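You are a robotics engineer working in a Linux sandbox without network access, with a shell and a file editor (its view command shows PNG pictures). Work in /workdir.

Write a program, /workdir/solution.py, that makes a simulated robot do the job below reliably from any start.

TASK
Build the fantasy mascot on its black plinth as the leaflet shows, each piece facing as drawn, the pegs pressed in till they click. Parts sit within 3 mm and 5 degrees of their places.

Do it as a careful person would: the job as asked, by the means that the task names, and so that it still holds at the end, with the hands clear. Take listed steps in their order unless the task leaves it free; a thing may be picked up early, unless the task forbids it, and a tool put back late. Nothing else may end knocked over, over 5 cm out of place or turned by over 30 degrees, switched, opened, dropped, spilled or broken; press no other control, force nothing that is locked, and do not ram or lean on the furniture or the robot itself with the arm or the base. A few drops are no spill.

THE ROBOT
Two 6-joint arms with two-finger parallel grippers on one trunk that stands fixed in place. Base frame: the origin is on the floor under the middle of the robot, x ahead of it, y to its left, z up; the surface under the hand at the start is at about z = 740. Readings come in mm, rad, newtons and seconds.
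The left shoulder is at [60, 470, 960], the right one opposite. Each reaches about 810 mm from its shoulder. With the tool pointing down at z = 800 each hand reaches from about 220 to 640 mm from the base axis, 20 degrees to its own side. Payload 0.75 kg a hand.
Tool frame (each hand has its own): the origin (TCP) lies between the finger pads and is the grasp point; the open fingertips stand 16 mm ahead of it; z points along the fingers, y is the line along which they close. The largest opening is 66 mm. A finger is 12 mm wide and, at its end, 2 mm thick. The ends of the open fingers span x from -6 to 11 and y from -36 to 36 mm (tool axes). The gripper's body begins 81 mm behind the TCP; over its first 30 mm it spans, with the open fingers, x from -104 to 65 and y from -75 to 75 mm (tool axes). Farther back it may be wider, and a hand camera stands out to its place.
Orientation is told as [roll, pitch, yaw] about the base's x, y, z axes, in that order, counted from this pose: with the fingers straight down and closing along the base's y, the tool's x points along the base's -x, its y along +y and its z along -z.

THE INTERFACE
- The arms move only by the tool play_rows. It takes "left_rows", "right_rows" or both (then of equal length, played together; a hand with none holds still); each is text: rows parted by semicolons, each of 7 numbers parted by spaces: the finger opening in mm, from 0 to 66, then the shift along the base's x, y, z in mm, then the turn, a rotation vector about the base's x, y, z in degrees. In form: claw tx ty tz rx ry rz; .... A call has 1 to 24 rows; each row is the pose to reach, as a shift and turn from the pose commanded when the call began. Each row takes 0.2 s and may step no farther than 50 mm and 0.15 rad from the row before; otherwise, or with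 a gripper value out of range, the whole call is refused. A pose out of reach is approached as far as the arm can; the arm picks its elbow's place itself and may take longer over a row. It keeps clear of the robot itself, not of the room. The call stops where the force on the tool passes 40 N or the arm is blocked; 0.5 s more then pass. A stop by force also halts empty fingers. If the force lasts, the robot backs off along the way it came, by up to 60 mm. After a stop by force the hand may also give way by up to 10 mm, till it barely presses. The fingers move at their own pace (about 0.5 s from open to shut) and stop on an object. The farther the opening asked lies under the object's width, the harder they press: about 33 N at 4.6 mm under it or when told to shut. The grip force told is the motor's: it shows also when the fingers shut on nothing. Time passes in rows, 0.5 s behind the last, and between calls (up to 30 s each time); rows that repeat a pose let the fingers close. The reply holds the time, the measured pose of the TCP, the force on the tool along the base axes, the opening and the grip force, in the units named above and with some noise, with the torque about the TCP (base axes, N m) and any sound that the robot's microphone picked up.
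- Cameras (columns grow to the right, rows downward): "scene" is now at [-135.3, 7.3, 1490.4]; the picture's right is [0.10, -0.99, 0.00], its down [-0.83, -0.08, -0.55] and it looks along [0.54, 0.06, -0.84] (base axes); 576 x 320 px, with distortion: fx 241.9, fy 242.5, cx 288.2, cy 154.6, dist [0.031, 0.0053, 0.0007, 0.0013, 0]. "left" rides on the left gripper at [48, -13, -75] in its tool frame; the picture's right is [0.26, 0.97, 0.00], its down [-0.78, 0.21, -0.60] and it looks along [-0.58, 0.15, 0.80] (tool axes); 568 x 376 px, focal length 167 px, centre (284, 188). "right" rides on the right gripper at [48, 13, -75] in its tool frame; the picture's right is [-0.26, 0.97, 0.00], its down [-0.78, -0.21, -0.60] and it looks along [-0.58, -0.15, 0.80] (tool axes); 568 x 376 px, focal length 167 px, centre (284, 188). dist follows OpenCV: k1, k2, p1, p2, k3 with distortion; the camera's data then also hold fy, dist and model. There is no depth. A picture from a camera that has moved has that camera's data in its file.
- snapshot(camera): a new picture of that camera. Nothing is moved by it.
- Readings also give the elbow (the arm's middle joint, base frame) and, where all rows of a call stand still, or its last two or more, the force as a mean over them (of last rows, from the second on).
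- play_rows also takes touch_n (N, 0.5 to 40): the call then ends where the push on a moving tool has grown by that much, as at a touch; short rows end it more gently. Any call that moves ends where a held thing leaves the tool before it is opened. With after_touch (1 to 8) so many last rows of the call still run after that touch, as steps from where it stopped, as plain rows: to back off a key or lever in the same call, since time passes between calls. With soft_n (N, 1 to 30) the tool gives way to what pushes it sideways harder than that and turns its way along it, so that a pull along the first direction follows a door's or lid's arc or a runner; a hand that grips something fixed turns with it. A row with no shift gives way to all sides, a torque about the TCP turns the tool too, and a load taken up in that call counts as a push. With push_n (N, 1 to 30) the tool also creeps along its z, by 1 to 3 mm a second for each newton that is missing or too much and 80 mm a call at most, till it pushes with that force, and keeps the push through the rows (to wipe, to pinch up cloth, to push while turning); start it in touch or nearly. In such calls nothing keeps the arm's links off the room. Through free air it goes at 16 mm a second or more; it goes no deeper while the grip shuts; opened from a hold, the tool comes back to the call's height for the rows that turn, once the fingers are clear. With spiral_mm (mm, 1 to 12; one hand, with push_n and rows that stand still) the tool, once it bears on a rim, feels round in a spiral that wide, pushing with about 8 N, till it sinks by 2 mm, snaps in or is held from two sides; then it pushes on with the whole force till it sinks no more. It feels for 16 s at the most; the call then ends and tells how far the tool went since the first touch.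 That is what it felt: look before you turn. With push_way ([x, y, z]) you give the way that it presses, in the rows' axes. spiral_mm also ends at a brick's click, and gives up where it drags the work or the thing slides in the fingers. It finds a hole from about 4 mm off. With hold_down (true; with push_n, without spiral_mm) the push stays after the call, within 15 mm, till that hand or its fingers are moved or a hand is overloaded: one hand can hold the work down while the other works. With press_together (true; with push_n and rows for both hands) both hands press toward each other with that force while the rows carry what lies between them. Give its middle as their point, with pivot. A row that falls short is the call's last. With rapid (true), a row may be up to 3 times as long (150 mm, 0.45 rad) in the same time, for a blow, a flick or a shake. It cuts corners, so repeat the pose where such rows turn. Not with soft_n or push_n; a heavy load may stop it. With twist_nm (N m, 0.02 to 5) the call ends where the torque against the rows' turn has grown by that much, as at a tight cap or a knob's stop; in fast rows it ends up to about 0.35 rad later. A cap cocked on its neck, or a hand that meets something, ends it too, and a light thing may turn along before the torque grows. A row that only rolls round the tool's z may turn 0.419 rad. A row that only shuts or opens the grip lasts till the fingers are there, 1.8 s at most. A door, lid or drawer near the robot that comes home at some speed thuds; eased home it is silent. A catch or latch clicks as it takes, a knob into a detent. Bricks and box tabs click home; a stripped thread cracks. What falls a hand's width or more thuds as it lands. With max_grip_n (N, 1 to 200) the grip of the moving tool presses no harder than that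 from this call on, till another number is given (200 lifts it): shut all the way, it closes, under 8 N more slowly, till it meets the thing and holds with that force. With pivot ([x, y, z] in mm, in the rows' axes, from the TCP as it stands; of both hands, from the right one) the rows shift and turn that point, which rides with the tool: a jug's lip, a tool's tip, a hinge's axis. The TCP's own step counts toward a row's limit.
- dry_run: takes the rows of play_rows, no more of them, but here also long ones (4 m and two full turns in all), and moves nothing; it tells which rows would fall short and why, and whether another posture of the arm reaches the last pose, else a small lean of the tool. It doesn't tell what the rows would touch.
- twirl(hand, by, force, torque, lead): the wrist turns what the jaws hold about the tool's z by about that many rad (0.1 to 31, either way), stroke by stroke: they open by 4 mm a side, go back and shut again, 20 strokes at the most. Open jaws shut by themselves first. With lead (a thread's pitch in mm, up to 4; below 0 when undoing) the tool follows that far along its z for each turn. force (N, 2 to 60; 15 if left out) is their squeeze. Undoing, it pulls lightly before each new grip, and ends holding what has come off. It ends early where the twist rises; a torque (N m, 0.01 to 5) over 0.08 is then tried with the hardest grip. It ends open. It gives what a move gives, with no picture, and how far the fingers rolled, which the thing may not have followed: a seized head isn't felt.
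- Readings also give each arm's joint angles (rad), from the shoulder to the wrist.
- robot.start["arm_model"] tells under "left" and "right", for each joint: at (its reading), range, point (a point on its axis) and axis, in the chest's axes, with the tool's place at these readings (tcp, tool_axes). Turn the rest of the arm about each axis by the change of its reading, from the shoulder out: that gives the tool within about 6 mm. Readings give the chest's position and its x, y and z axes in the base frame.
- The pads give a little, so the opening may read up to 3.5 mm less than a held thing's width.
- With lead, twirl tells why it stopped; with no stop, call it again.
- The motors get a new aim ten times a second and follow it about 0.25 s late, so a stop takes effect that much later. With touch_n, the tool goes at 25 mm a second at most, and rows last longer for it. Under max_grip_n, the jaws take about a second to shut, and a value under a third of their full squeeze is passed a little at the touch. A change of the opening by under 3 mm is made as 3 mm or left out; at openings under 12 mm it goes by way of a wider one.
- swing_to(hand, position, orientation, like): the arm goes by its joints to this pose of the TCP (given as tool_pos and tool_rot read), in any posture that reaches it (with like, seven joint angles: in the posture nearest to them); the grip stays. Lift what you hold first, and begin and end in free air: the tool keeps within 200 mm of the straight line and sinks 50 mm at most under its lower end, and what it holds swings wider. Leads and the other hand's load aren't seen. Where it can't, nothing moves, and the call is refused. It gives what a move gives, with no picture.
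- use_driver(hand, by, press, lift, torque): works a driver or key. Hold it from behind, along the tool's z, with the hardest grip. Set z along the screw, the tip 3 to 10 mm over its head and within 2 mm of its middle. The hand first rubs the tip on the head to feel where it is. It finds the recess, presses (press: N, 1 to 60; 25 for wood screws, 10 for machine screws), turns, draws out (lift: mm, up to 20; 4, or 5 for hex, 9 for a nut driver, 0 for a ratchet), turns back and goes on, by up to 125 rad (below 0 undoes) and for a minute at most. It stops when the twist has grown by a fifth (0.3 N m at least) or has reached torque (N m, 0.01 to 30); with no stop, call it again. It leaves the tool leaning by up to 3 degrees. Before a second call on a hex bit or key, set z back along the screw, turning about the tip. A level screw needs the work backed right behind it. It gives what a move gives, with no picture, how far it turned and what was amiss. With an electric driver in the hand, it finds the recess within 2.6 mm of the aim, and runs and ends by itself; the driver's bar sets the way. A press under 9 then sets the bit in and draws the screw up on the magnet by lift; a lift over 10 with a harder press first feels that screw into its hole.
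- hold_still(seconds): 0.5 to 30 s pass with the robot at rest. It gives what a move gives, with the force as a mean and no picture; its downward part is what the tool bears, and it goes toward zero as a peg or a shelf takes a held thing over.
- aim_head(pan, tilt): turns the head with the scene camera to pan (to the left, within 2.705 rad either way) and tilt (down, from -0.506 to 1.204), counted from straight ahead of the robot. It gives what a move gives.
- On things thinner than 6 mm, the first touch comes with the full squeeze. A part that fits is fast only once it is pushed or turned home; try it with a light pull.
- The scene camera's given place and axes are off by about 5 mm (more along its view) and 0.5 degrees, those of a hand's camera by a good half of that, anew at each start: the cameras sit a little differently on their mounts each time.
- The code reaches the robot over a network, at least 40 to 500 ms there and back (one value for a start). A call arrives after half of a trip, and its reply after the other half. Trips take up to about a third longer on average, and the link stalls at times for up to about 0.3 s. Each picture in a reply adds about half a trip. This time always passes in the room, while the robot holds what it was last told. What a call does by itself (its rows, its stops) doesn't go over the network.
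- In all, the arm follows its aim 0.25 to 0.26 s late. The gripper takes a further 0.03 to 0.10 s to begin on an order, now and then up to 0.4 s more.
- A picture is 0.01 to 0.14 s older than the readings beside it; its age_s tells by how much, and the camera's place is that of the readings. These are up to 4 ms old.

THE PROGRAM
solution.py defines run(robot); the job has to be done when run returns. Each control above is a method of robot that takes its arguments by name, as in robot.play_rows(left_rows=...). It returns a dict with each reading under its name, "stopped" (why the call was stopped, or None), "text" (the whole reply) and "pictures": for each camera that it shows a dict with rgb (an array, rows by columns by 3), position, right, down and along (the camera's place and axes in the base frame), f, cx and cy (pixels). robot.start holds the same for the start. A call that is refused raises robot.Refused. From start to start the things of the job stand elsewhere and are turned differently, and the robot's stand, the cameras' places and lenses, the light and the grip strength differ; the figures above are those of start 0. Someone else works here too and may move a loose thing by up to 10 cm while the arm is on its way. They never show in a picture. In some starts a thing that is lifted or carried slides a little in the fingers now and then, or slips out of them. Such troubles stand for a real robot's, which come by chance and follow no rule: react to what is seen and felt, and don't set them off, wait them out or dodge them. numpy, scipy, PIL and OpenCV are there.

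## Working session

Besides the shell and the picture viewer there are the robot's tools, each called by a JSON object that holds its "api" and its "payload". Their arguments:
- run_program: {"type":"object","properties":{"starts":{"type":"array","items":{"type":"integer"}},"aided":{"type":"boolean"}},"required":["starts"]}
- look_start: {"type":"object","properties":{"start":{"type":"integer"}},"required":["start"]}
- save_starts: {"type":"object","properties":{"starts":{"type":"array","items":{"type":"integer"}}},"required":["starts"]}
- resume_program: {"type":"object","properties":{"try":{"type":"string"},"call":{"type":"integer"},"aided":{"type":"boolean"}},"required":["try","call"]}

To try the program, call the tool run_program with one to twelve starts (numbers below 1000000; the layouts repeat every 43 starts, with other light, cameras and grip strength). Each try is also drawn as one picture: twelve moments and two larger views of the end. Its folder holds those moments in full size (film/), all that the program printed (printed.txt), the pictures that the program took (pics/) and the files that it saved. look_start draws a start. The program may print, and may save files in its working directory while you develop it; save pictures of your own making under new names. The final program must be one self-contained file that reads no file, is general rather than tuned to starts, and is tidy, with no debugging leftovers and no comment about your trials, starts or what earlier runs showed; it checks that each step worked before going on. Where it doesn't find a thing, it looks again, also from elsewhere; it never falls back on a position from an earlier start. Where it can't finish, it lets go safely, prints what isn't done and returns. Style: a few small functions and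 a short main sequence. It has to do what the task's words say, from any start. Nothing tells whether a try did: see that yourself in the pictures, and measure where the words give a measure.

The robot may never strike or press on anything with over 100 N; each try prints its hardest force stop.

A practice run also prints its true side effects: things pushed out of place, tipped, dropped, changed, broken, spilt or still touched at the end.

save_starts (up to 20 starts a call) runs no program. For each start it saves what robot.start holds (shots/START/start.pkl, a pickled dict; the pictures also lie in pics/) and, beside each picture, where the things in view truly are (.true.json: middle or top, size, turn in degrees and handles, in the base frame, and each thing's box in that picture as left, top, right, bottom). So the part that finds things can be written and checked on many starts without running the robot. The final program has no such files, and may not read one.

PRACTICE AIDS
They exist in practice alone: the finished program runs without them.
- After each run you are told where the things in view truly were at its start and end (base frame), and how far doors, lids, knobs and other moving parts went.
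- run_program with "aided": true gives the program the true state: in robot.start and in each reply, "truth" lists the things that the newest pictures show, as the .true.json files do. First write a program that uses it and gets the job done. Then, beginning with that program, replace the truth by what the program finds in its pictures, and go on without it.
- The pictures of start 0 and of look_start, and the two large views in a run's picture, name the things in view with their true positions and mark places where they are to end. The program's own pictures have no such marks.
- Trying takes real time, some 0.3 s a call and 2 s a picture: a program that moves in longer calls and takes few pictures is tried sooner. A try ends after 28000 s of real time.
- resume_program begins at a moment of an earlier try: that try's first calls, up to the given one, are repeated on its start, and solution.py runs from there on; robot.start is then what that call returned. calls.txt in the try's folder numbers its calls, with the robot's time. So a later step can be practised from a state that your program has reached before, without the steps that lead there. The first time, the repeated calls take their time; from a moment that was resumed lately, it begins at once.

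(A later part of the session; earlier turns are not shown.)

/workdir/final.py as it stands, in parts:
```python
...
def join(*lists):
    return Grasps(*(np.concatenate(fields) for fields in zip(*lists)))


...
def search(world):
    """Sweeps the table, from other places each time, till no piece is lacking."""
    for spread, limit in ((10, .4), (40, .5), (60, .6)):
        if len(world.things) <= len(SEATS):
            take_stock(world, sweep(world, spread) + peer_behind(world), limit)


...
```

View /workdir/runs/053_start304/film.png

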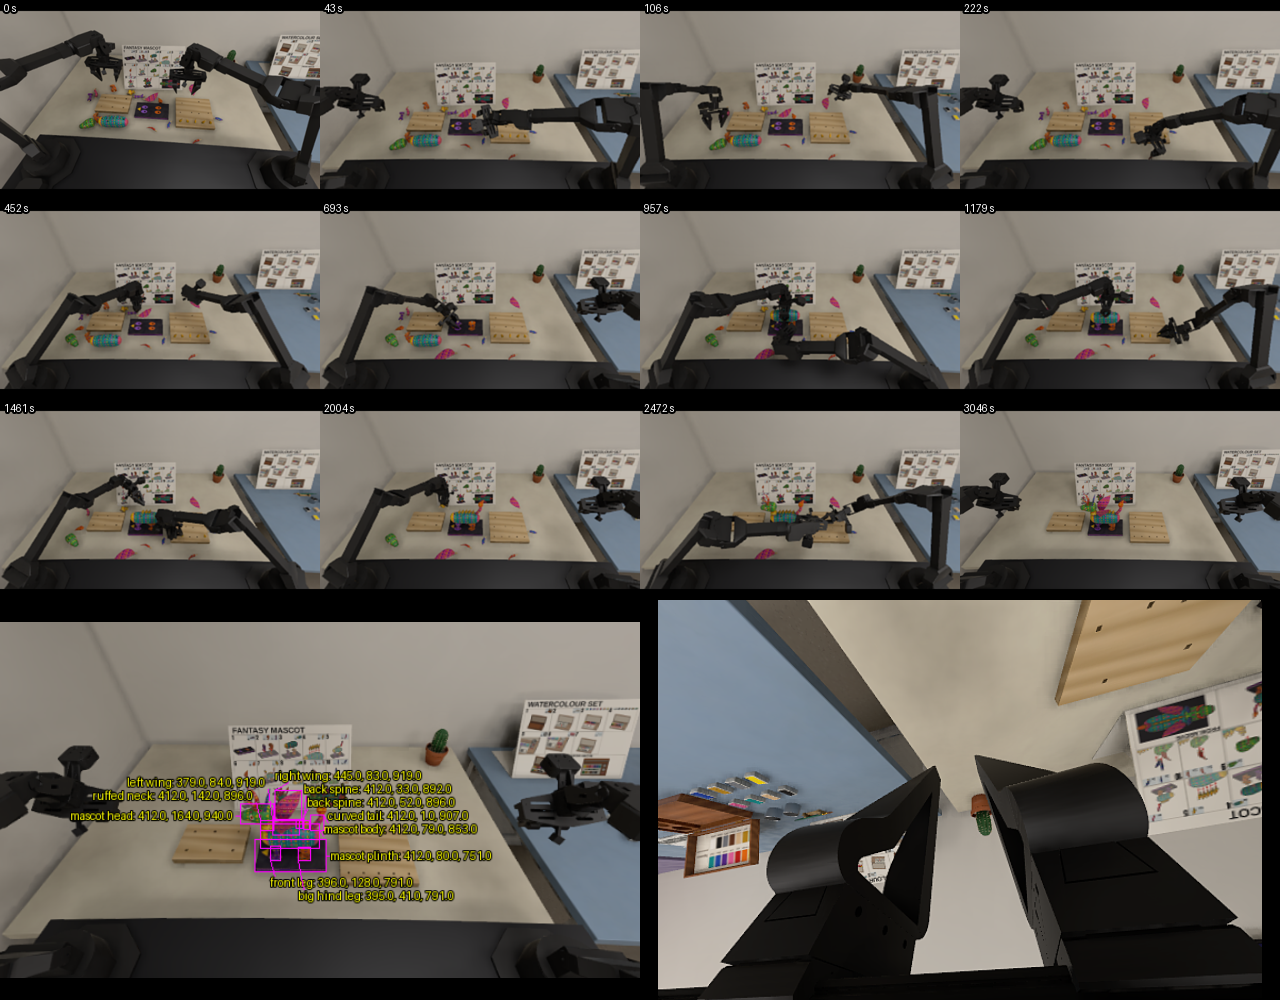

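```bash
cd /workdir && for s in 245 300 301 302 304; do echo "== $s"; grep "SEAT" runs/053_start$s/say.txt | sed "s/to plinth/|/;s/RSS//;s/'//g" | cut -c1-190 | awk 'NR<=11'; done | head -40; cat src/d_compare.py
```

```text
== 245
[750 275] SEAT hind leg clicks 1 True [ 0.3 -0.1 -0.4] mm [-0.1 -0.1 -0.3] deg [ 42.3 -17.1  -0.4] | [ 42.3 -17.1  -0.4] mm [-0.1 -0.1 -0.3] deg  [736452, 434488]
[842 286] SEAT front leg clicks 1 True [-0.   0.2 -0. ] mm [-0.4  0.3 -0.5] deg [-44.   17.2  -0. ] | [-44.   17.2  -0. ] mm [-0.4  0.3 -0.5] deg  [736452, 437808]
[972 300] SEAT front leg clicks 0 True [0.2 0.1 0.5] mm [ 0.6  0.3 -0.1] deg [-43.8 -16.9   0.5] | [-43.8 -16.9   0.5] mm [ 0.6  0.3 -0.1] deg  [807224, 414392]
[1010 303] SEAT front leg clicks 1 True [-0.4 -0.7  2.2] mm [-0.3  0.2  0. ] deg [-44.4 -17.7   2.2] | [-44.4 -17.7   2.2] mm [-0.3  0.2  0. ] deg  [807224, 415908]
[1110 315] SEAT hind leg clicks 0 True [0.9 0.3 1.1] mm [-0.5 -0.1 -0.8] deg [42.9 17.3  1.1] | [42.9 17.3  1.1] mm [-0.5 -0.1 -0.8] deg  [807224, 416412]
[1142 317] SEAT hind leg clicks 0 True [ 2.3 -1.2  3.9] mm [-0.1 -0.2 -0.8] deg [44.3 15.8  3.9] | [44.3 15.8  3.9] mm [-0.1 -0.2 -0.8] deg  [807224, 416412]
[1157 318] SEAT hind leg clicks 0 True [1.3 0.3 0.8] mm [-0.3  0.8 -0.9] deg [43.3 17.3  0.8] | [43.3 17.3  0.8] mm [-0.3  0.8 -0.9] deg  [807224, 416424]
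[1185 319] SEAT hind leg clicks 1 True [ 0.3 -0.9 -1.2] mm [-0.2  0.2  0.4] deg [42.3 16.1 -1.2] | [42.3 16.1 -1.2] mm [-0.2  0.2  0.4] deg  [807224, 416424]
[1260 343] SEAT body clicks 0 True [ 0.6  0.9 -1.2] mm [-0.7  0.3 -0.5] deg [ 1.1  0.9 85.6] | [ 1.1  0.9 85.6] mm [-0.7  0.3 -0.5] deg  [1616116, 567140]
[1431 404] SEAT spine clicks 1 True [-0.   0.  -0.1] mm [ 0.3 -0.5  0.2] deg [ 8.5  0.  38.9] | [  9.8   1.2 124.4] mm [-0.2 -0.2 -0.3] deg  [1616116, 472860]
[1547 433] SEAT spine clicks 1 True [-0.2  0.   0.1] mm [ 0.   0.1 -1.7] deg [27.3  0.  39.7] | [ 28.7   1.  125.2] mm [-0.4  0.4 -2.2] deg  [1616116, 400552]
== 300
[404 80] SEAT hind leg clicks 1 True [ 0.5  0.5 -0. ] mm [-0.1 -0.1  1.5] deg [42.5 17.5 -0. ] | [42.5 17.5 -0. ] mm [-0.1 -0.1  1.5] deg  [813316, 441488]
[538 98] SEAT front leg clicks 1 True [ 0.1 -0.1 -0.1] mm [-0.6  0.1 -0.3] deg [-43.9  16.9  -0.1] | [-43.9  16.9  -0.1] mm [-0.6  0.1 -0.3] deg  [813316, 385164]
[635 111] SEAT front leg clicks 0 True [0.5 0.  1.4] mm [ 1.7  0.9 -0.9] deg [-43.5 -17.    1.4] | [-43.5 -17.    1.4] mm [ 1.7  0.9 -0.9] deg  [813316, 420184]
[669 113] SEAT front leg clicks 1 True [ 0.  -0.5 -1.6] mm [ 0.1 -0.   0.1] deg [-44.  -17.5  -1.6] | [-44.  -17.5  -1.6] mm [ 0.1 -0.   0.1] deg  [813316, 420184]
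[759 125] SEAT hind leg clicks 0 True [-0.1  0.5  1.9] mm [ 0.7  0.8 -0.8] deg [ 41.9 -16.5   1.9] | [ 41.9 -16.5   1.9] mm [ 0.7  0.8 -0.8] deg  [813316, 413652]
[800 127] SEAT hind leg clicks 1 True [ 0.8  0.3 -0.1] mm [ 0.2  0.5 -1.3] deg [ 42.8 -16.7  -0.1] | [ 42.8 -16.7  -0.1] mm [ 0.2  0.5 -1.3] deg  [813316, 428256]
[938 163] SEAT body clicks 0 True [ 0.7 -2.   0.2] mm [ 0.7 -0.   0.4] deg [ 1.2 -2.  87. ] | [ 1.2 -2.  87. ] mm [ 0.7 -0.   0.4] deg  [960364, 564372]
[1047 204] SEAT spine clicks 1 True [ 0.   0.2 -0.1] mm [ 0.  -0.3 -1. ] deg [ 8.5  0.2 38.9] | [  9.7  -2.3 125.8] mm [ 0.8 -0.3 -0.6] deg  [960364, 388160]
[1140 232] SEAT spine clicks 1 True [-0.1  0.  -0. ] mm [-0.7  0.   0.5] deg [27.4  0.  39.6] | [ 28.6  -2.3 126.5] mm [0.1 0.  0.9] deg  [960364, 500916]
[1237 253] SEAT spine clicks 1 True [-0.   0.2 -0.2] mm [ 0.9 -0.4  0.2] deg [-10.5   0.2  37.2] | [ -9.3  -2.3 124.1] mm [ 1.5 -0.4  0.6] deg  [1577588, 636892]
[1329 267] SEAT spine clicks 1 True [ 0.6 -0.6  0.1] mm [-1.3 -2.   0.7] deg [-28.9  -0.6  34.7] | [-27.7  -3.2 121.6] mm [-0.7 -2.   1.1] deg  [1577588, 636892]
== 301
[455 117] SEAT hind leg clicks 1 True [ 0.2 -0.5 -0. ] mm [-0.1  0.2  0.4] deg [ 42.2 -17.5  -0. ] | [ 42.2 -17.5  -0. ] mm [-0.1  0.2  0.4] deg  [531112, 436864]
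[574 134] SEAT front leg clicks 1 True [-0.1 -0.1 -0.4] mm [-1.1  0.4  0.4] deg [-44.1  16.9  -0.4] | [-44.1  16.9  -0.4] mm [-1.1  0.4  0.4] deg  [531112, 385124]
[660 153] SEAT front leg clicks 0 True [ 0.6 -0.4  1.2] mm [0.5 0.2 2.6] deg [-43.4 -17.4   1.2] | [-43.4 -17.4   1.2] mm [0.5 0.2 2.6] deg  [531112, 413664]
[696 159] SEAT front leg clicks 0 True [ 0.5 -0.3  0.8] mm [-0.4  0.5  2.1] deg [-43.5 -17.3   0.8] | [-43.5 -17.3   0.8] mm [-0.4  0.5  2.1] deg  [531112, 407132]
[721 160] SEAT front leg clicks 0 True [-0.  -0.5  3.1] mm [ 0.1 -0.   2. ] deg [-44.  -17.5   3.1] | [-44.  -17.5   3.1] mm [ 0.1 -0.   2. ] deg  [531112, 421740]
[751 162] SEAT front leg clicks 1 True [-1.6  1.1 -2.6] mm [-0.1  0.2 -0.1] deg [-45.6 -15.9  -2.6] | [-45.6 -15.9  -2.6] mm [-0.1  0.2 -0.1] deg  [531112, 421740]
[861 178] SEAT hind leg clicks 1 True [0.6 0.  0.2] mm [-0.2 -0.1 -0.4] deg [42.6 17.   0.2] | [42.6 17.   0.2] mm [-0.2 -0.1 -0.4] deg  [590824, 421752]
[948 199] SEAT body clicks 0 True [-0.1 -0.8 -1.3] mm [ 0.3 -0.1 -0.2] deg [ 0.4 -0.8 85.5] | [ 0.4 -0.8 85.5] mm [ 0.3 -0.1 -0.2] deg  [1641892, 585312]
[1048 228] SEAT spine clicks 0 True [-0.   0.3  0.9] mm [ 0.2 -0.4  1.4] deg [ 8.5  0.3 39.9] | [  8.8  -0.7 125.4] mm [ 0.4 -0.5  1.2] deg  [1641892, 468316]
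[1068 231] SEAT spine clicks 0 True [ 0.  -0.4  1.3] mm [-0.2 -0.3 -2. ] deg [ 8.5 -0.4 40.3] | [  8.9  -1.3 125.8] mm [-0.1 -0.3 -2.2] deg  [1641892, 468636]
[1109 233] SEAT spine clicks 1 True [-0.  -0.1 -0. ] mm [ 0.7 -0.  -0.5] deg [ 8.5 -0.1 39. ] | [  8.8  -1.  124.5] mm [ 0.7 -0.  -0.7] deg  [1641892, 468636]
== 302
[633 119] SEAT hind leg clicks 1 True [ 0.3 -0.2 -0.1] mm [-0.2  0.2  0.6] deg [ 42.3 -17.2  -0.1] | [ 42.3 -17.2  -0.1] mm [-0.2  0.2  0.6] deg  [799368, 395620]
[749 130] SEAT front leg clicks 0 True [0.3 0.  0.8] mm [-0.5 -0.4  0.5] deg [-43.7  17.    0.8] | [-43.7  17.    0.8] mm [-0.5 -0.4  0.5] deg  [799368, 392128]
[797 131] SEAT front leg clicks 1 True [-0.6  0.  -0.1] mm [-0.   1.5 -1.6] deg [-44.6  17.   -0.1] | [-44.6  17.   -0.1] mm [-0.   1.5 -1.6] deg  [799368, 392128]
# ---------------------------------------------------------------- comparing models with pictures


def blur(image, sigma):
    return cv2.GaussianBlur(image, (0, 0), sigma, borderType=cv2.BORDER_REPLICATE)


def grow(image, size):
    return cv2.dilate(image, np.ones((size, size)))


def shrink(image, size):
    return cv2.erode(image, np.ones((size, size)))


def splat(points, normals, f, centre, shape):
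    """Sparse matrix that spreads the visible points over the pixels, and which points these are."""
    h, w = shape
    z = np.maximum(points[:, 2], 1)
    area = -np.einsum('ij,ij->i', points, normals) * f * f / z ** 3
    u, v = points[:, 0] / z * f + centre[0], points[:, 1] / z * f + centre[1]
    i = np.flatnonzero((area > 0) & (z > 10) & (u > 0) & (u < w - 1) & (v > 0) & (v < h - 1))
    pixel = (v[i] + .5).astype(int) * w + (u[i] + .5).astype(int)
    nearest = np.full(h * w, 1e9, np.float32)
    np.minimum.at(nearest, pixel, z[i])
    i = i[z[i] < nearest[pixel] + 1.5 + 3 * z[i] / f]
    (a, u), (b, v) = np.modf(u[i]), np.modf(v[i])
    shares = np.stack([(1 - a) * (1 - b), a * (1 - b), (1 - a) * b, a * b], 1) * area[i, None]
    pixels = (v * w + u).astype(np.int32)[:, None] + np.array([0, 1, w, w + 1], np.int32)
    return csc_matrix((shares.ravel(), pixels.ravel(), np.arange(len(i) + 1) * 4), (h * w, len(i))), i


def render(model, points, normals, f, centre, shape):
    """Colours, cover, depth and normals of a model."""
    spread, i = splat(points, normals, f, centre, shape)
    sums = spread @ np.c_[model[2][i], unit(normals[i]), points[i, 2], np.ones(len(i), np.float32)]
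    sums = sums.reshape(*shape, 8).astype(np.float32)
    cover = np.minimum(sums[..., 7], 1)
    cover[shrink((cover > .3).astype(np.uint8), 3) > 0] = 1
    means = sums[..., :6] / (sums[..., 7:] + 1e-6)
    depth = np.maximum(blur(sums[..., 6], 1.5) / (blur(sums[..., 7], 1.5) + 1e-9), 10)
    return means[..., :3] * cover[..., None], cover, depth, means[..., 3:]


def shaded(colours, normals, seen, inside):
    """The model's colours, lit from the side that suits the picture."""
    terms = np.dstack([normals, np.ones(inside.shape, np.float32)])
    A = (colours[inside, :, None] * terms[inside, None]).reshape(-1, 4)
    ridge = np.diag([.01, .01, .01, 1e-6]) * (A[:, 3] @ A[:, 3] + 1)
    shade = terms @ np.linalg.solve(A.T @ A + ridge, A.T @ seen[inside].ravel()).astype(np.float32)
    return colours * np.maximum(shade / (np.median(shade[inside]) + 1e-3), .3)[..., None]


def backdrop(image, cover):
    """What lies behind a piece, carried in from the dull pixels round it."""
    top = image.max(2)
    trust = (grow(cover, 3) < .05) * (.01 + np.exp(-((top - image.min(2)) / (top + 10) / .35) ** 2))
    both = np.dstack([image * trust[..., None], trust]).astype(np.float32)
    both = blur(both, 1.5) + .01 * blur(both, 4)
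    return both[..., :3] / (both[..., 3:] + 1e-12)


def light(colours, seen, trust):
    """The model's colours in the shading and the colour cast of the picture."""
    shade = blur((seen * colours).sum(2) * trust, 3) / (blur((colours ** 2).sum(2) * trust, 3) + 1e-3)
    inside = trust > .5
    usual = max(np.median(shade[inside]), .25)
    lit = np.clip(shade, .4 * usual, 2 * usual)[..., None] * colours
    a, b = lit[inside], seen[inside]
    ridge = np.eye(3) * (a * a).sum() * .015
    return lit @ np.linalg.solve(a.T @ a + ridge, a.T @ b + ridge).astype(np.float32)


def pattern_match(expected, seen, inside):
    """Correlation of the fine pattern of two pictures within an area."""
    both = np.dstack([expected, seen, np.ones_like(inside)]) * inside[..., None]
    smooth = blur(both, 2.5)
    fine = (both - smooth * (inside / (smooth[..., 6] + 1e-3))[..., None]).reshape(-1, 7)
    a, b = fine[:, :3].ravel(), fine[:, 3:6].ravel()
    return a @ b / np.sqrt((a @ a) * (b @ b) + 1e-3)


def compare(view, front, model, T, scale, outline=True):
    """Normal equations for a step of the pose T (in the camera's frame), the misfit and the pixel count."""
    R, place = T[:3, :3].astype(np.float32), T[:3, 3].astype(np.float32)
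    points = model[0] @ R.T + place
    image = view.level(scale)
    front = front[scale // 2::scale, scale // 2::scale]
    f, centre = view.f / scale, view.centre / scale - .5
    uv = points[::7, :2] / np.maximum(points[::7, 2:], 10) * f + centre
    low = np.maximum(uv.min(0).astype(int) - 6, 0)
    high = np.minimum(uv.max(0).astype(int) + 7, image.shape[1::-1])
    if (high - low).min() < 10:
        return None
    window = np.s_[low[1]:high[1], low[0]:high[0]]
    image, front, centre = image[window], front[window], centre - low
    colours, cover, depth, normals = render(model, points, model[1] @ R.T, f, centre, front.shape)
    gaudy = grow(vivid(image) * (front < 1e4) * (cover < .3), 5) > 0
    free = (front > depth - 1.5) & (depth > 48) & (outline & ~gaudy | (shrink(cover, 3 if outline else 5) > .99))
    free[:3] = free[-3:] = free[:, :3] = free[:, -3:] = False
    if (cover * free > .9).sum() < 15:
        return None
    behind = backdrop(image, cover)
    colours = shaded(colours, normals, image, cover * free > .9)
    colours, cover, image = blur(colours, .7), blur(cover, .7), blur(image, .7)
    behind *= (1 - cover)[..., None]
    expected = light(colours, image - behind, cover * free) + behind
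    level = blur(expected.mean(2), 2)[..., None] + 20
    residual = (image - expected) / level
    y, x = np.nonzero((cover > .03) & free)
    error = blur((residual ** 2).sum(2) * free, 1)[y, x]
    usual = np.median(error) + 2e-3
    trust = .35 / np.sqrt(usual + error / 3)
    gx, gy = (cv2.Sobel(expected + image, -1, *d, ksize=1)[y, x] / 4 / level[y, x] for d in ((1, 0), (0, 1)))
    ray = np.c_[(x - centre[0]) / f, (y - centre[1]) / f, np.ones(len(x))]
    z = depth[y, x]
    slope = np.stack([gx, gy, -gx * ray[:, :1] - gy * ray[:, 1:2]], 2) * (f / z * trust)[:, None, None] @ R
    J = -np.concatenate([slope, np.cross(((ray * z[:, None] - place) @ R)[:, None], slope)], 2).reshape(-1, 6)
    r = (residual[y, x] * trust[:, None]).ravel()
    if getattr(view, 'hook', 0): return view.hook(locals())  # DEV
    inside = ((cover > .9) & free).astype(np.float32)
    return J.T @ J, J.T @ r, 1 - pattern_match(expected / level, image / level, inside), inside.sum()
```

```bash
cd /workdir && sed -n '/^def facets/,$p' src/c_model.py && grep -n "cloud(" src/*.py | grep -v "^src/c_model" | cut -c1-190; for s in 245 300 301 302 304; do echo "== $s"; cat runs/053_start$s/printed.txt | tail -3 | cut -c1-200; grep -c "SEAT" runs/053_start$s/say.txt; grep "SEAT" runs/053_start$s/say.txt | grep -c "clicks 1 True"; tail -2 runs/053_start$s/say.txt | cut -c1-200; done
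```

```text
def facets(grid):
    """Middles and area normals of a grid's cells."""
    a, b, c, d = grid[:-1, :-1], grid[:-1, 1:], grid[1:, 1:], grid[1:, :-1]
    return ((a + b + c + d) / 4).reshape(-1, 3), np.cross(b - d, c - a).reshape(-1, 3) / 2


def spacing(part, step):
    v = np.linspace(0, 1, 100)
    grid = skin(part, v[:, None], np.linspace(0, part['repeats'], 25)[None])
    length = np.r_[0, np.cumsum(norm(np.diff(grid, axis=0)).max(1))]
    girth = norm(np.diff(grid, axis=1)).max() * 24
    rows = np.interp(np.linspace(0, length[-1], int(length[-1] / step) + 2), length, v)
    return rows, np.linspace(0, part['repeats'], int(girth / step) + 7)


def decorate(part, points, colours):
    """Paints the holes, and the head's eyes and mouth."""
    x, y, z = np.moveaxis(points, -1, 0)
    for hx, hy, side, width in part.get('holes', ()):
        inside = np.maximum(np.abs(x - hx), np.abs(y - hy)) < width / 2
        colours[inside & ((z - z.mean()) * side > 0)] = COLOUR['hole']
    for sx, sz, a, b, colour in part.get('spots', ()):
        colours[np.hypot((x - sx) / a, (z - sz) / b) < 1] = COLOUR[colour]
    return colours


def peg_grid(x, y, z0, z1, width, step):
    n = int(8 / step) + 1
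    a, one = np.linspace(-1, 1, n + 1)[:-1], np.ones(n)
    square = np.r_[np.c_[a, -one], np.c_[one, a], np.c_[-a, one], np.c_[-one, -a], [[-1, -1]]]
    way = np.sign(z1 - z0)
    profile = np.array([[width / 2, z0], [width / 2, z1 - 3 * way], [width / 2 - 1.4, z1], [0, z1]])
    r, z = np.vstack([np.linspace(a, b, int(norm(b - a) / step) + 1, endpoint=False)
                      for a, b in zip(profile, profile[1:])] + [profile[-1]]).T
    grid = np.dstack([r[:, None, None] * square + [x, y], z[:, None] + 0 * square[:, 0]])
    return grid[::int(way)]


def loft_cloud(part, step, v, u):
    fine_v, fine_u = (np.interp((np.arange(3 * len(a) - 3) + .5) / 3, np.arange(len(a)), a) for a in (v, u))
    colours = paint(part, *np.broadcast_arrays(fine_v[:, None], fine_u[None]))
    if 'holes' in part:
        colours = decorate(part, skin(part, fine_v[:, None], fine_u[None]), colours)
    colours = cv2.resize(colours, (len(u) - 1, len(v) - 1), interpolation=cv2.INTER_AREA)
    grid = skin(part, v[:, None], u[None])
    k = np.linspace(0, 1, len(u) // 7 + 2)[:, None, None]
    low, high = grid[0].mean(0), grid[-1].mean(0)
    faces = [(grid, colours.reshape(-1, 3)), (low + k * (grid[0] - low), COLOUR[part['colours'][0]]),
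             (high + k[::-1] * (grid[-1] - high), COLOUR[part['colours'][0]])]
    model = join_faces(faces)
    for x, y, root, tip, width in part.get('pegs', ()):
        bare = (np.abs(model[0] - [x, y, root]) > [width / 2, width / 2, 1]).any(1)
        peg = join_faces([(peg_grid(x, y, root, tip, width, step), COLOUR['wood'])])
        model = [np.r_[old[bare], new] for old, new in zip(model, peg)]
    return model


def join_faces(faces):
    cells = [facets(grid) for grid, _ in faces]
    colours = [np.broadcast_to(colour, cell[0].shape) for cell, (_, colour) in zip(cells, faces)]
    return [np.vstack(a).astype(np.float32) for a in (*zip(*cells), colours)]


def plinth_cloud(step):
    """The plinth's top with its ovals, holes and arrow."""
    nx, ny = int(210 / step), int(110 / step)
    x, y = np.meshgrid((np.arange(3 * nx) + .5) * 70 / nx - 105, (np.arange(3 * ny) + .5) * 110 / 3 / ny - 55)
    y = np.abs(y)
    colours = np.zeros(x.shape + (3,), np.float32) + COLOUR['slate']
    for oval, hole, colour in ((-48.4, -44, 'violet'), (37.7, 42, 'orange')):
        colours[np.hypot((x - oval) / 19, (y - 17) / 12.5) < 1] = COLOUR[colour]
        colours[np.maximum(np.abs(x - hole), np.abs(y - 17)) < 4.6] = COLOUR['hole']
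    colours[(x < -73) & (y < .65 * (x + 95))] = COLOUR['yellow']
    colours = cv2.resize(colours, (nx, ny), interpolation=cv2.INTER_AREA)
    x, y = np.meshgrid(np.linspace(-105, 105, nx + 1), np.linspace(-55, 55, ny + 1))
    points, normals, colours = join_faces([(np.dstack([x, y, 0 * x]), colours.reshape(-1, 3))])
    keep = (points[:, 0] > -101) & (points[:, 0] < 66) & (np.abs(points[:, 1]) < 39)
    return points[keep], normals[keep], colours[keep]


def part_of(kind):
    """The model of a kind of piece; a right one is the left one mirrored."""
    part = dict(PARTS[kind.replace('right', 'left')])
    if kind.startswith('right'):
        part['rings'] = np.array(part['rings']) * [[1], [-1], [1], [1], [1]]
    return part


@lru_cache(maxsize=60)
def cloud(kind, step):
    """Points, area normals and colours of a piece, about a step apart."""
    if kind == 'plinth':
        return plinth_cloud(step)
    part = part_of(kind)
    return loft_cloud(part, step, *spacing(part, step))


@lru_cache
def length_of(kind):
    return np.ptp(cloud(kind, 4.)[0], axis=0).max()


@lru_cache
def middle_of(kind):
    points, normals, _ = cloud(kind, 4.)
    return np.average(points, 0, norm(normals)).astype(float)
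src/g_world.py:48:        return apply(self.T, cloud(self.kind, step)[0])
src/h_view.py:109:        depth = np.sort(self.project(apply(thing.T, cloud(thing.kind, 4.)[0][::9]))[1])
src/h_view.py:156:                model = cloud(thing.kind, view.step(thing, .65 * level))
src/i_find.py:58:    points, _, colours = cloud('plinth', 9.)
src/k_move.py:34:    points = cloud(kind, 3.)[0]
src/m_search.py:107:    fine, _, colours = cloud(kind, 1.5)
src/m_search.py:116:    points = cloud(kind, 4.)[0] - middle_of(kind)
src/n_grasp.py:89:        points = apply(inv(frame), cloud(kind, step)[0])
src/n_grasp.py:110:    from_camera = cKDTree(cloud(kind, 3.)[0]).query(apply(grasps.G, np.array([48, 0, -75])))[0]
src/n_grasp.py:126:    points, passages, misses = cloud(kind, 1.2 + length_of(kind) / 120)[0].astype(np.float32), [], []
src/q_seat.py:27:    normals = np.vstack([cloud(thing.kind, 2.)[1] @ thing.T[:3, :3].T for thing in things])
src/q_seat.py:267:    points, obstacles = cloud(thing.kind, 1.)[0], Obstacles(world, [thing])
src/r_free.py:18:        points, normals = cloud(arm.load.kind, 2.)[:2]
src/r_free.py:77:    marks, room = RANDOM.choice(cloud(thing.kind, 4.)[0], 25), room_at(obstacles, thing.kind, thing.T, 2)
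== 245
28
19
[2937 691]   measure [0.119 0.108] [6916. 5904.] piece [-0.  -0.2  0.1] mm [ 0.3 -0.   0.3] deg host [ 0.  -0.3 -0.3] mm [-0.  -0.  -0.1] deg
[2937 691] SEAT right wing clicks 1 True [-0.1  0.1  0.3] mm [ 0.3 -0.   0.4] deg [-20.4  17.1  33.3] to plinth [-18.9  17.7 119. ] mm [-0.2  0.1  0.2] deg RSS ['1616116', '627632']
== 300
23
19
[2636 541]   measure [0.154 0.121] [3898. 4401.] piece [ 0.2 -0.6  0.3] mm [-0.4  0.2 -0.2] deg host [-0.  -0.4  0.4] mm [ 0.  -0.  -0.1] deg
[2636 541] SEAT right wing clicks 1 True [ 0.2 -0.2 -0.1] mm [-0.4  0.2 -0.2] deg [-20.1  16.8  32.9] to plinth [-19.1  14.2 120.1] mm [ 0.4 -0.2  0.2] deg RSS ['1587024', '403428']
== 301
27
19
[2958 679]   measure [0.28  0.151] [3084. 7025.] piece [-0.3 -0.6  0.4] mm [-0.5 -0.1 -0.8] deg host [-0.1 -0.2  0.2] mm [-0. -0.  0.] deg
[2958 679] SEAT right wing clicks 1 True [-0.2 -0.5  0.3] mm [-0.5 -0.1 -0.8] deg [-20.5  16.5  33.3] to plinth [-20.3  15.  118.8] mm [-0.4 -0.1 -0.6] deg RSS ['1641892', '482608']
== 302
30
19
[3492 594]   measure [0.223 0.348] [ 129. 2170.] piece [-0.  -0.8  0.3] mm [-0.7  0.   0.7] deg host [ 0.1 -0.  -0.1] mm [0. 0. 0.] deg
[3492 594] SEAT right wing clicks 1 True [-0.3 -0.7  0.3] mm [-0.8 -0.2  0.7] deg [-20.6  16.3  33.3] to plinth [-19.3  15.2 119.8] mm [-0.7  0.2 -0.7] deg RSS ['1663792', '396976']
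== 304
27
19
[3037 682]   measure [0.294 0.223] [ 5136. 17106.] piece [-0.   0.2  0.4] mm [-0.4 -0.1 -1.1] deg host [0.4 0.6 0.3] mm [ 0.  0. -0.] deg
[3037 682] SEAT right wing clicks 1 True [-0.4 -0.4  0.2] mm [-0.5 -0.1 -1. ] deg [-20.7  16.6  33.2] to plinth [-21.5  14.  119.1] mm [ 0.6 -0.8 -1.2] deg RSS ['1645164', '530984']
```

```bash
cd /workdir && sed -n '1,/^def facets/p' src/c_model.py && sed -n 104,173p src/h_view.py; for s in 245 300 301 302 304; do grep "SEAT" runs/053_start$s/say.txt | grep "clicks 1 True\|body" | python3 -c "
import sys,re
o=[]
for l in sys.stdin:
    k=re.search(r'SEAT (.*) clicks',l).group(1)
    v=[[float(x) for x in m.split()] for m in re.findall(r'\[([-0-9. e]+)\]',l)[1:]]
    a=sum(x*x for x in v[1])**.5;b=sum(x*x for x in v[4])**.5
    o.append('%s %.1f/%.1f'%(k[:2]+k[-3:],a,b))
print(' '.join(o))"; done
```

```text
# ---------------------------------------------------------------- models of the pieces


def paint(part, v, u):
    """The folk pattern: rows of eyes and of triangles, parted by dots and lines."""
    band = np.floor(v * part['bands'])
    y, x = v * part['bands'] - band, u % 1 - .5
    eye = (part['bands'] - band) % 2 == 1
    ground, ring, triangle = part['colours']
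    out = np.zeros(y.shape + (3,), np.float32) + COLOUR[ground]
    for k, colour in part.get('caps', ()):
        out[band == k] = COLOUR[colour]
    out[np.hypot((y - .16) / .05, (u * 3 % 1 - .5) / .25) < 1] = COLOUR['white']
    out[eye & (np.hypot((y - .572) / .217, x / .305) < 1)] = COLOUR[ring]
    out[eye & (np.hypot((y - .572) / .087, x / .135) < 1)] = COLOUR['black']
    out[(np.abs(y - .968) < .02) & (band < part['bands'] - 1)] = COLOUR['black']
    out[~eye & (np.abs(x) < .74 * (y - .452))] = COLOUR[triangle]
    return out


def skin(part, v, u):
    """Points of the lofted skin, v along it and u (in repeats of the pattern) round it."""
    rings = np.array(part['rings'], float)
    x, y, z, a, b = CubicSpline(np.linspace(0, 1, rings.shape[1]), rings, axis=1)(v)
    angle = 2 * np.pi * u / part['repeats']
    swell = 1 + part['square'] * np.sin(2 * angle) ** 2
    across, along = np.maximum(a, .05) * swell * np.cos(angle), np.maximum(b, .05) * swell * np.sin(angle)
    if 'floor' in part:
        return np.stack(np.broadcast_arrays(x, y + across, np.maximum(z + along, part['floor'])), -1)
    return np.stack(np.broadcast_arrays(x + across, y + along, z), -1)


def facets(grid):
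        self.fill(black, apply(self.world.plinth.T, box((-150, 150), (-100, 100), (0, -22))), 0)
        return grow(shrink(black, 13), 9)

    def step(self, thing, pixels):
        """The spacing of a model's points at which they lie about so many pixels apart."""
        depth = np.sort(self.project(apply(thing.T, cloud(thing.kind, 4.)[0][::9]))[1])
        depth = max(depth[len(depth) // 5], 45)
        return float(2 ** (np.round(2 * np.log2(depth / self.f * pixels)) / 2))

    def cover(self, front, thing):
        h, w = front.shape
        uv, depth = self.project(thing.points(4.))
        if not ((depth > 10) & (np.abs(uv - [w / 2, h / 2]) < [w / 2, h / 2]).all(1)).any():
            return
        uv, depth = self.project(thing.points(min(self.step(thing, 2), 4.)))
        u, v = uv.round().astype(int).T
        i = (depth > 10) & (u >= 0) & (u < w) & (v >= 0) & (v < h)
        nearest = np.full(h * w, 1e4, np.float32)
        np.minimum.at(nearest, v[i] * w + u[i], depth[i])
        np.minimum(front, shrink(nearest.reshape(h, w), 4), out=front)


def snapshot(world, name):
    return View(world, name, world.robot.snapshot(camera=name)['pictures'][name])


def doubt_depth(kind, T, H, g):
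    """Normal equations for the pose T that allow for an error of the distance, as one picture tells it poorly."""
    ray = np.r_[apply(T, middle_of(kind)) @ T[:3, :3], 0, 0, 0] * .6 / length_of(kind)
    along = H @ ray / (1 + ray @ H @ ray)
    return H - np.outer(along, H @ ray), g - along * (ray @ g)


def fit(groups, views, spread, grains=(2, 2, 1, 1, 1), sway=(1., .005), hidden=None, holder=None):
    """Moves groups of things, each as one, till they match the views.

    spread (mm, rad) tells for each group how far off it may be, sway the same for the cameras;
    grains are the sizes of a pixel, round by round. The first group rides with the holder, if one is given.
    Returns for each group its misfit and the information on its pose, taken at its first thing.
    """
    n = len(groups)
    frames = [group[0].T @ shift(*middle_of(group[0].kind)) for group in groups]
    priors = block_diag(*[weight(*s) for s in spread], *[weight(*s) for s in np.broadcast_to(sway, (len(views), 2))])
    fronts = {(view, thing): hidden[v] if hidden else view.front([thing])
              for v, view in enumerate(views) for group in groups for thing in group}
    total, cameras = np.zeros(len(priors)), [view.C for view in views]
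    for grain in grains:
        H, g, sums = priors.copy(), -priors @ total, np.zeros((3, n))
        for (k, group), (v, view) in product(enumerate(groups), enumerate(views)):
            for thing in group:
                T = inv(cameras[v]) @ view.drift(None if k else holder) @ thing.T
                level = int(np.clip(grain * view.f / max(apply(T, middle_of(thing.kind))[2], 40) + .3, 1, 4))
                model = cloud(thing.kind, view.step(thing, .65 * level))
                found = compare(view, fronts[view, thing], model, T, level, thing.kind != 'plinth')
                if found:
                    J = np.zeros((6, len(priors)))
                    J[:, 6 * k:6 * k + 6] = adjoint(inv(thing.T) @ frames[k])
                    J[:, 6 * (n + v):6 * (n + v) + 6] = -adjoint(inv(T))
                    normal, pull = doubt_depth(thing.kind, T, *found[:2])
                    H, g = H + J.T @ normal @ J, g + J.T @ pull
                    sums[:, k] += found[2] * found[3] ** .5, found[3] ** .5, found[3]
        step = 1.3 * np.linalg.solve(H, g)
        total += step
        moves = step_pose(step.reshape(-1, 6))
        for k, group in enumerate(groups):
            for thing in group:
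                thing.T = frames[k] @ moves[k] @ inv(frames[k]) @ thing.T
            frames[k] = frames[k] @ moves[k]
        cameras = [C @ move for C, move in zip(cameras, moves[n:])]
    return Fit(np.where(sums[2] > 0, sums[0] / np.maximum(sums[1], 1), 1), sums[2], inv(H), frames)
hileg 0.3/0.3 frleg 0.7/0.7 frleg 0.4/0.4 hileg 0.5/0.5 boody 0.9/0.9 spine 0.6/0.4 spine 1.7/2.3 spine 3.1/2.4 spine 0.6/0.5 spine 1.5/2.1 taail 2.7/2.5 flame 1.1/0.9 neeck 0.7/1.0 heead 0.5/0.6 leorn 1.3/0.8 riorn 0.9/1.6 leear 1.3/1.0 riear 0.8/1.6 leing 0.3/0.8 riing 0.5/0.3
hileg 1.5/1.5 frleg 0.7/0.7 frleg 0.1/0.1 hileg 1.4/1.4 boody 0.8/0.8 spine 1.0/1.0 spine 0.9/0.9 spine 1.0/1.7 spine 2.5/2.4 spine 0.9/1.0 taail 0.5/1.1 flame 1.2/0.6 neeck 0.6/0.3 heead 1.0/1.1 riorn 1.4/1.1 leorn 0.9/1.0 leear 0.9/1.4 riear 1.4/1.1 leing 0.4/1.0 riing 0.5/0.5
hileg 0.5/0.5 frleg 1.2/1.2 frleg 0.2/0.2 hileg 0.5/0.5 boody 0.4/0.4 spine 0.9/1.0 spine 0.8/1.0 spine 1.0/1.2 spine 1.4/1.5 spine 0.8/1.0 taail 0.1/0.6 flame 0.7/0.6 neeck 0.5/0.4 heead 0.5/0.3 riorn 0.9/0.7 leorn 0.5/0.5 leear 0.6/1.0 riear 1.5/1.1 leing 0.4/0.4 riing 0.9/0.7
hileg 0.7/0.7 frleg 2.2/2.2 frleg 2.5/2.5 hileg 0.9/0.9 boody 0.8/0.8 spine 1.2/1.6 spine 1.3/1.3 spine 1.6/1.0 spine 0.6/0.4 spine 0.8/0.5 taail 0.6/1.3 flame 1.3/3.1 neeck 1.5/2.5 heead 0.3/2.5 riorn 0.8/2.4 leorn 1.1/1.2 leear 0.6/2.2 riear 1.0/1.5 leing 0.3/1.3 riing 1.1/1.0
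hileg 0.5/0.5 frleg 3.2/3.2 frleg 0.5/0.5 hileg 2.0/2.0 boody 1.2/1.2 spine 1.7/2.7 spine 1.3/2.2 spine 2.9/2.5 spine 2.0/2.3 spine 0.6/1.4 taail 0.5/1.4 flame 1.3/1.9 neeck 0.8/1.6 heead 0.7/1.6 riorn 0.2/1.3 leorn 1.4/0.9 leear 0.9/2.4 riear 1.5/2.6 leing 0.9/1.8 riing 1.1/1.6
```

```bash
cd /workdir && cat src/q_seat.py; grep -n "holes\|pegs" src/b_parts.py | cut -c1-200 | head -20
```

```text
# ---------------------------------------------------------------- seating a piece


def depth_of(kind):
    """How deep a piece's joint goes."""
    pegs = part_of(kind).get('pegs')
    return -pegs[0][3] if pegs else 12


def joint_of(kind):
    return np.array(JOINTS.get(kind, (0, 0, 0)), float)


def assembly(world):
    return [world.plinth] + [thing for thing in world.things if thing.seated]


def hosts_of(world, seat):
    """The things to go by in seating a piece."""
    legs = [thing for thing in assembly(world) if seat.kind == 'body' and thing.kind.endswith('leg')]
    return [host_of(world, seat)] + legs


def showing(obstacles, cameras, things, joint, reach):
    """How large the things' surfaces within about a reach of a joint show in cameras."""
    points = np.vstack([thing.points(2.) for thing in things])
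    normals = np.vstack([cloud(thing.kind, 2.)[1] @ thing.T[:3, :3].T for thing in things])
    worth = norm(normals) / (reach ** 2 + norm(points - joint) ** 2) ** 2
    chosen = RANDOM.choice(len(points), 24, p=worth / worth.sum())
    points, normals = points[chosen], unit(normals[chosen])
    x, y, z = np.moveaxis(apply(inv(cameras), points), -1, 0)
    rays, steps = unit(cameras[:, None, :3, 3] - points), np.cumsum(np.linspace(4, 9, 16))
    sizes = np.maximum((rays * normals).sum(-1), 0) * (np.abs(y + .58 * z) < .5 * z) * (np.abs(x) < 1.6 * z) * (130 / z) ** 2
    i, j = np.nonzero(sizes)
    lines = (points + 3 * normals)[j, None] + rays[i, j, None] * steps[:, None]
    sizes[i, j] *= obstacles.gaps(np.dstack([lines, np.tile(1.5 + steps / 25, (len(i), 1))]), 1) > 0
    return sizes.mean(1)


def watch(world, arm, groups, joint, views):
    """A picture that shows groups of things round a joint well, from another side than the given views; None if there is no way."""
    obstacles = Obstacles(world, [], [arm.other])
    for distances, count in (((115, 190), 4000), ((130, 300), 15000)):
        q, sight = (found[:250] for found in viewpoints(obstacles, arm, joint + 5 * UP, distances, .1, count))
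        if len(q) < 15 and count < 5000 or not len(q):
            continue
        cameras = arm.pose_at(q) @ arm.lens
        costs = .02 * effort(q, arm.q) + sum(1.5 * (sight @ unit(joint - view.C[:3, 3])) ** 2 for view in views)
        for things, reach in product(groups, (15, 70)):
            costs -= .5 * np.log(showing(obstacles, cameras, things, joint, reach) + .01)
        for i in np.argsort(costs)[:6]:
            way = route(obstacles, arm, q[i])
            if way is not None:
                say('  watch', len(q), costs[i].round(1), sight[i].round(2))  # DEV
                arm.trim = np.zeros(6)
                with suppress(Stopped):
                    follow({arm: way}, still=True)
                return snapshot(world, arm.name)


def is_level(thing):
    return thing.kind in ('plinth', 'body')


def spread_of(host):
    return 3, (.001, .001, .01) if is_level(host) else .015


def move_mascot(world, moved, before):
    """Lets the rest of the mascot follow parts that have moved; small ones tell nothing of its turn."""
    T = moved[0].T
    move = pose(spin(2, turn_of(T[:3, :3] @ before[:3, :3].T)[2] * is_level(moved[0])), T[:3, 3]) @ shift(*-before[:3, 3])
    for other in assembly(world):
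        if other not in moved:
            other.T = move @ other.T


def match_host(world, host, views):
    before = host.T
    found = match(host, views, (1.5, .005), spread_of(host), shift(*host.middle), [12, 12, 1, 0, 0, .1])
    move_mascot(world, [host], before)
    return found


def measure(world, thing, hosts, views):
    """Fits a piece and what it goes on to views. Tells whether both match; if not, their poses are kept."""
    holder, pair = holder_of(world), [thing] + hosts
    for again in (False, True):
        before = [each.T for each in pair]
        result = fit([[thing], hosts], views, [(2, .04), spread_of(hosts[0])], (2, 1.4, 1, 1, .7, .7, .7),
                     sways(views, holder), holder=holder)
        say('  measure', result.misfit, result.pixels, 'piece', change(before[0], thing.T), 'host', change(before[1], hosts[0].T))  # DEV
        found = matched(result, .48 if again else .38)
        if found.all():
            move_mascot(world, hosts + [thing], before[1])
            break
        for each, T in zip(pair, before):
            each.T = T
        if again or result.pixels.min() < 60:
            break
        if not found[1]:
            match_host(world, hosts[0], views)
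        if not found[0]:
            match(thing, views, sways(views, holder), (2.5, .1), *leeway(holder, thing), holder)
    if holder:
        holder.grip = inv(holder.tool) @ thing.T
    return found.all()


def sight_joint(world, thing, seat, views, arms):
    """Measures a piece against its seat, with a new picture by each of the arms in turn till both match.

    If the two hands' pictures never agree, those of the last arm decide.
    """
    hosts, joint = hosts_of(world, seat), apply(goal_of(world, seat), joint_of(seat.kind)) + 4 * UP
    for arm in arms:
        view = watch(world, arm, [[thing], hosts], joint, [view for view in views if view.arm is arm])
        views += [view] if view else []
        if len(views) > 2 and measure(world, thing, hosts, views):
            return True
    views = [view for view in views if view.arm is arms[-1]]
    return len(views) > 1 and measure(world, thing, hosts, views)


def pushing(arm, point, force):
    """By how much the aims must lead the joints for the hand to push at a point with a force."""
    return jacobian(arm.side, arm.q, point)[:3].T @ force / 1000 / STIFFNESS


def offset_of(thing, goal):
    """Where the end of a piece's joint is, from where it belongs, and how the piece is turned."""
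    T, tip = inv(goal) @ thing.T, joint_of(thing.kind) - depth_of(thing.kind) * UP
    return apply(T, tip) - tip, turn_of(T[:3, :3])


def line_up(arm, goal, height):
    """Steers the held piece to a height over a pose."""
    for count in range(7):
        off, turned = offset_of(arm.load, goal)
        say('    off', off.round(2), np.degrees(turned).round(1))  # DEV
        if norm(off[:2]) < .5 + .1 * count and abs(off[2] - height) < 2.2 and norm(turned) < .02:
            break
        steer(arm, goal @ shift(z=height) @ inv(arm.grip))


def entered(thing, goal):
    off = offset_of(thing, goal)[0]
    return off[2] < depth_of(thing.kind) - 3 and norm(off[:2]) < 2.5


def lower_in(arm, goal):
    """Lowers the held piece toward a pose, and again if the arm strayed. Tells whether it went in."""
    depth = depth_of(arm.load.kind)
    for _ in range(2):
        line_up(arm, goal, depth + 4)
        glide(arm, goal @ shift(z=.45 * depth) @ inv(arm.grip), pace=.12)
        off = offset_of(arm.load, goal)[0]
        say('  in?', entered(arm.load, goal), off.round(1), arm.force)  # DEV
        if entered(arm.load, goal):
            return True
        glide(arm, shift(z=depth + 6 - off[2]) @ arm.tool, pace=.2, still=True)
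        if norm(off[:2]) < .8:
            break
    return False


def insert(world, arm, seat):
    """Puts the held piece's joint into its seat. It counts as seated if pictures or a click confirm that."""
    thing, depth, goal, clicks = arm.load, depth_of(seat.kind), goal_of(world, seat), world.clicks
    q = arm.joints_for(goal @ pose(p=np.outer([depth + 12, 0], UP)) @ inv(arm.grip))
    make_room(world, arm, *q)
    travel(world, arm, q[0], still=True)
    for attempt in range(7):
        check_hold(arm)
        if not sight_joint(world, thing, seat, [snapshot(world, arm.name)], [arm.other] * 3):
            raise Trouble('the %s or its seat is not to be seen' % seat.kind)
        goal = goal_of(world, seat)
        if lower_in(arm, goal @ pose(p=spin(2, 2.4 * attempt)[0] * .3 * attempt)):
            glide(arm, goal @ shift(z=1) @ inv(arm.grip), pace=.15, still=True)
            say('  down', *offset_of(thing, goal))  # DEV
            views = both_views(world)
            seen = measure(world, thing, hosts_of(world, seat), views) or sight_joint(world, thing, seat, views, [arm.other] * 2)
            say('  seen', seen, *offset_of(thing, goal_of(world, seat)))  # DEV
            if world.clicks > clicks or entered(thing, goal_of(world, seat)):
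                thing.seated = seen or world.clicks > clicks
                return
            glide(arm, shift(z=depth + 8) @ arm.tool, pace=.2, still=True)
    raise Trouble('the %s did not find its hole' % seat.kind)


def push_way(world, seat, point):
    """The way to push from a point: toward the joint, but not so that the body rocks on its legs."""
    joint = apply(goal_of(world, seat), joint_of(seat.kind) - 7 * UP)
    point, joint = apply(inv(world.plinth.T), np.array([point, joint]))
    slopes = np.mgrid[-.4:.41:.02, -.4:.41:.02].reshape(2, -1).T
    at_joint, at_legs = (point[:2] + slopes * (point[2] - z) for z in (joint[2], 58))
    costs = (norm(slopes) / .25) ** 2 + (norm(at_joint - joint[:2]) / 6) ** 2 * (seat.kind != 'body')
    costs += (norm(np.maximum(np.abs(at_legs) - [42, 17], 0)) / 12) ** 2 * (seat.host != 'plinth')
    return world.plinth.T[:3, :3] @ np.r_[slopes[costs.argmin()], -1]


def press(world, arm, seat, T, point, most):
    """Pushes from the tool's pose T, harder and harder, till it clicks or the fingers begin to slide."""
    rest, clicks, opening = resting_aim(arm, arm.joints_for(T)), world.clicks, arm.opening
    way, give = push_way(world, seat, point), 4.5 + .045 * max(point[2] - DECK - 58, 0)
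    for force in np.r_[5, 9, 12:most + 1:2]:
        reply = play({arm: np.linspace(arm.aim, rest + pushing(arm, point, force * way), 3)[1:]}, rest=0)
        if force < 10:
            start = arm.tool
        moved = apply(arm.tool @ inv(start), point) - point
        say('    press', force, moved.round(1), np.degrees(turn_of(arm.tool[:3, :3] @ T[:3, :3].T)).round(1), arm.force, arm.opening)  # DEV
        if cut_short(reply) or world.clicks > clicks or norm(moved * [1, 1, 1.7]) > give or arm.opening < opening - .6:
            break
    say('  PRESSED', force, 'of', round(most), way.round(2), moved.round(1), arm.force, round(arm.opening - opening, 1), world.clicks - clicks)  # DEV
    play({arm: np.linspace(arm.aim, resting_aim(arm, arm.q), 4)[1:]})


def release(world, arm):
    let_go(arm, crowding(Obstacles(world, [arm.load]), arm, held(arm), arm.load.T)[1][0])


def press_held(world, arm, seat, force):
    """Presses the held piece in, with up to a force and with more where its grasp wedges."""
    goal = goal_of(world, seat)
    T = goal @ shift(z=offset_of(arm.load, goal)[0][2]) @ inv(arm.grip)
    press(world, arm, seat, T, apply(arm.tool, np.array([PAD_MIDDLE, 0, 8])), np.clip(force + 45 * arm.grasp.wedge[0], 14, 34))


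def best_of(options):
    """The arm with the best of its grasps, and that grasp."""
    arm = min(options, key=lambda arm: options[arm].cost.min(initial=np.inf))
    if not len(options[arm].cost):
        raise Trouble('no hand can get at the piece')
    return arm, options[arm].take([options[arm].cost.argmin()])


def sight_seated(world, arm, thing, seat):
    """Measures by one hand's camera where a seated piece and the rest of the mascot are."""
    group, view = [thing] + hosts_of(world, seat), snapshot(world, arm.name)
    before = [each.T for each in group]
    result = fit([group], [view], [(3, (.002, .002, .01))], (3, 2, 1.4, 1, 1, .7), (.3, .002))
    say('  seated', result.misfit, result.pixels, change(before[0], thing.T))  # DEV
    if not matched(result, .5):
        for each, T in zip(group, before):
            each.T = T
        raise Trouble('the %s is not where it was' % thing.kind)
    move_mascot(world, group, before[0])


def press_anew(world, thing, seat, tried):
    """Takes a piece that stands loose in its seat where it widens under the fingers, and presses again."""
    grasps, obstacles = unlike(grasps_of(thing.kind), tried), Obstacles(world, [thing])
    grasps = grasps.plus((np.clip(.3 - grasps.wedge, 0, .6) / .15) ** 2)
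    arm, grasp = best_of({arm: seatable(obstacles, arm, thing.kind, grasps, thing.T, 200) for arm in world.arms})
    say('  ANEW', arm.name, tell(grasp))  # DEV
    tried.append(grasp.G[0])
    come_to(world, arm, thing, grasp)
    sight_seated(world, arm, thing, seat)
    take_hold(arm, thing, grasp)
    fit_load(arm, [snapshot(world, arm.name)])
    press_held(world, arm, seat, 29)
    release(world, arm)


def poke(world, thing, seat, spot):
    """Presses on top of a piece with the shut fingertips."""
    points, obstacles = cloud(thing.kind, 1.)[0], Obstacles(world, [thing])
    pokes = fingertips(np.tile([*spot, points[norm(points[:, :2] - spot) < 6, 2].max()], (800, 1)))
    options = {arm: pokes.plus(strain(arm, pokes, thing.T)).varied(60) for arm in world.arms}
    arm, way = best_of({arm: found.plus(crowding(obstacles, arm, found, thing.T)[0]) for arm, found in options.items()})
    say('  POKE', arm.name, spot, tell(way))  # DEV
    come_to(world, arm, thing, way)
    sight_seated(world, arm, thing, seat)
    T = thing.T @ way.G[0]
    for _ in range(2):
        steer(arm, T @ shift(z=-8))
    glide(arm, T, pace=.1)
    press(world, arm, seat, T, apply(T, np.array([PAD_MIDDLE, 0, 16])), 30)
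    glide(arm, T @ shift(z=-BACK))
8:# sections along the piece. pegs: x, y, z of root, z of tip, width. holes: x, y, side, width.
12:        pegs=[(0, 0, 0, -12, 8), (0, 0, 58.6, 70, 8)],
21:        pegs=[(0, 0, 0, -12, 8), (0, 0, 58.3, 70, 8)],
31:        holes=[(-58, 0, 1, 8.6), (66, 0, 1, 8.6), (-20.4, 17, 1, 7.6), (-20.4, -17, 1, 7.6),
46:        pegs=[(0, 0, 0, -14, 6)],
55:        pegs=[(0, 0, 0, -16, 8), (23.9, 0, 64.7, 76, 6)],
72:        pegs=[(0, 0, 0, -16, 8), (-11.7, 0, 39.8, 52, 8)],
81:        holes=[(5.5, 10, 1, 6.6), (5.5, -10, 1, 6.6), (31.2, 12, 1, 6.6), (31.2, -12, 1, 6.6), (16.4, 0, -1, 8.6)],
92:        pegs=[(0, 0, 0, -14, 6)],
101:        pegs=[(0, 0, 0, -14, 6)],
110:        pegs=[(0, 0, 0, -16, 7)],
```

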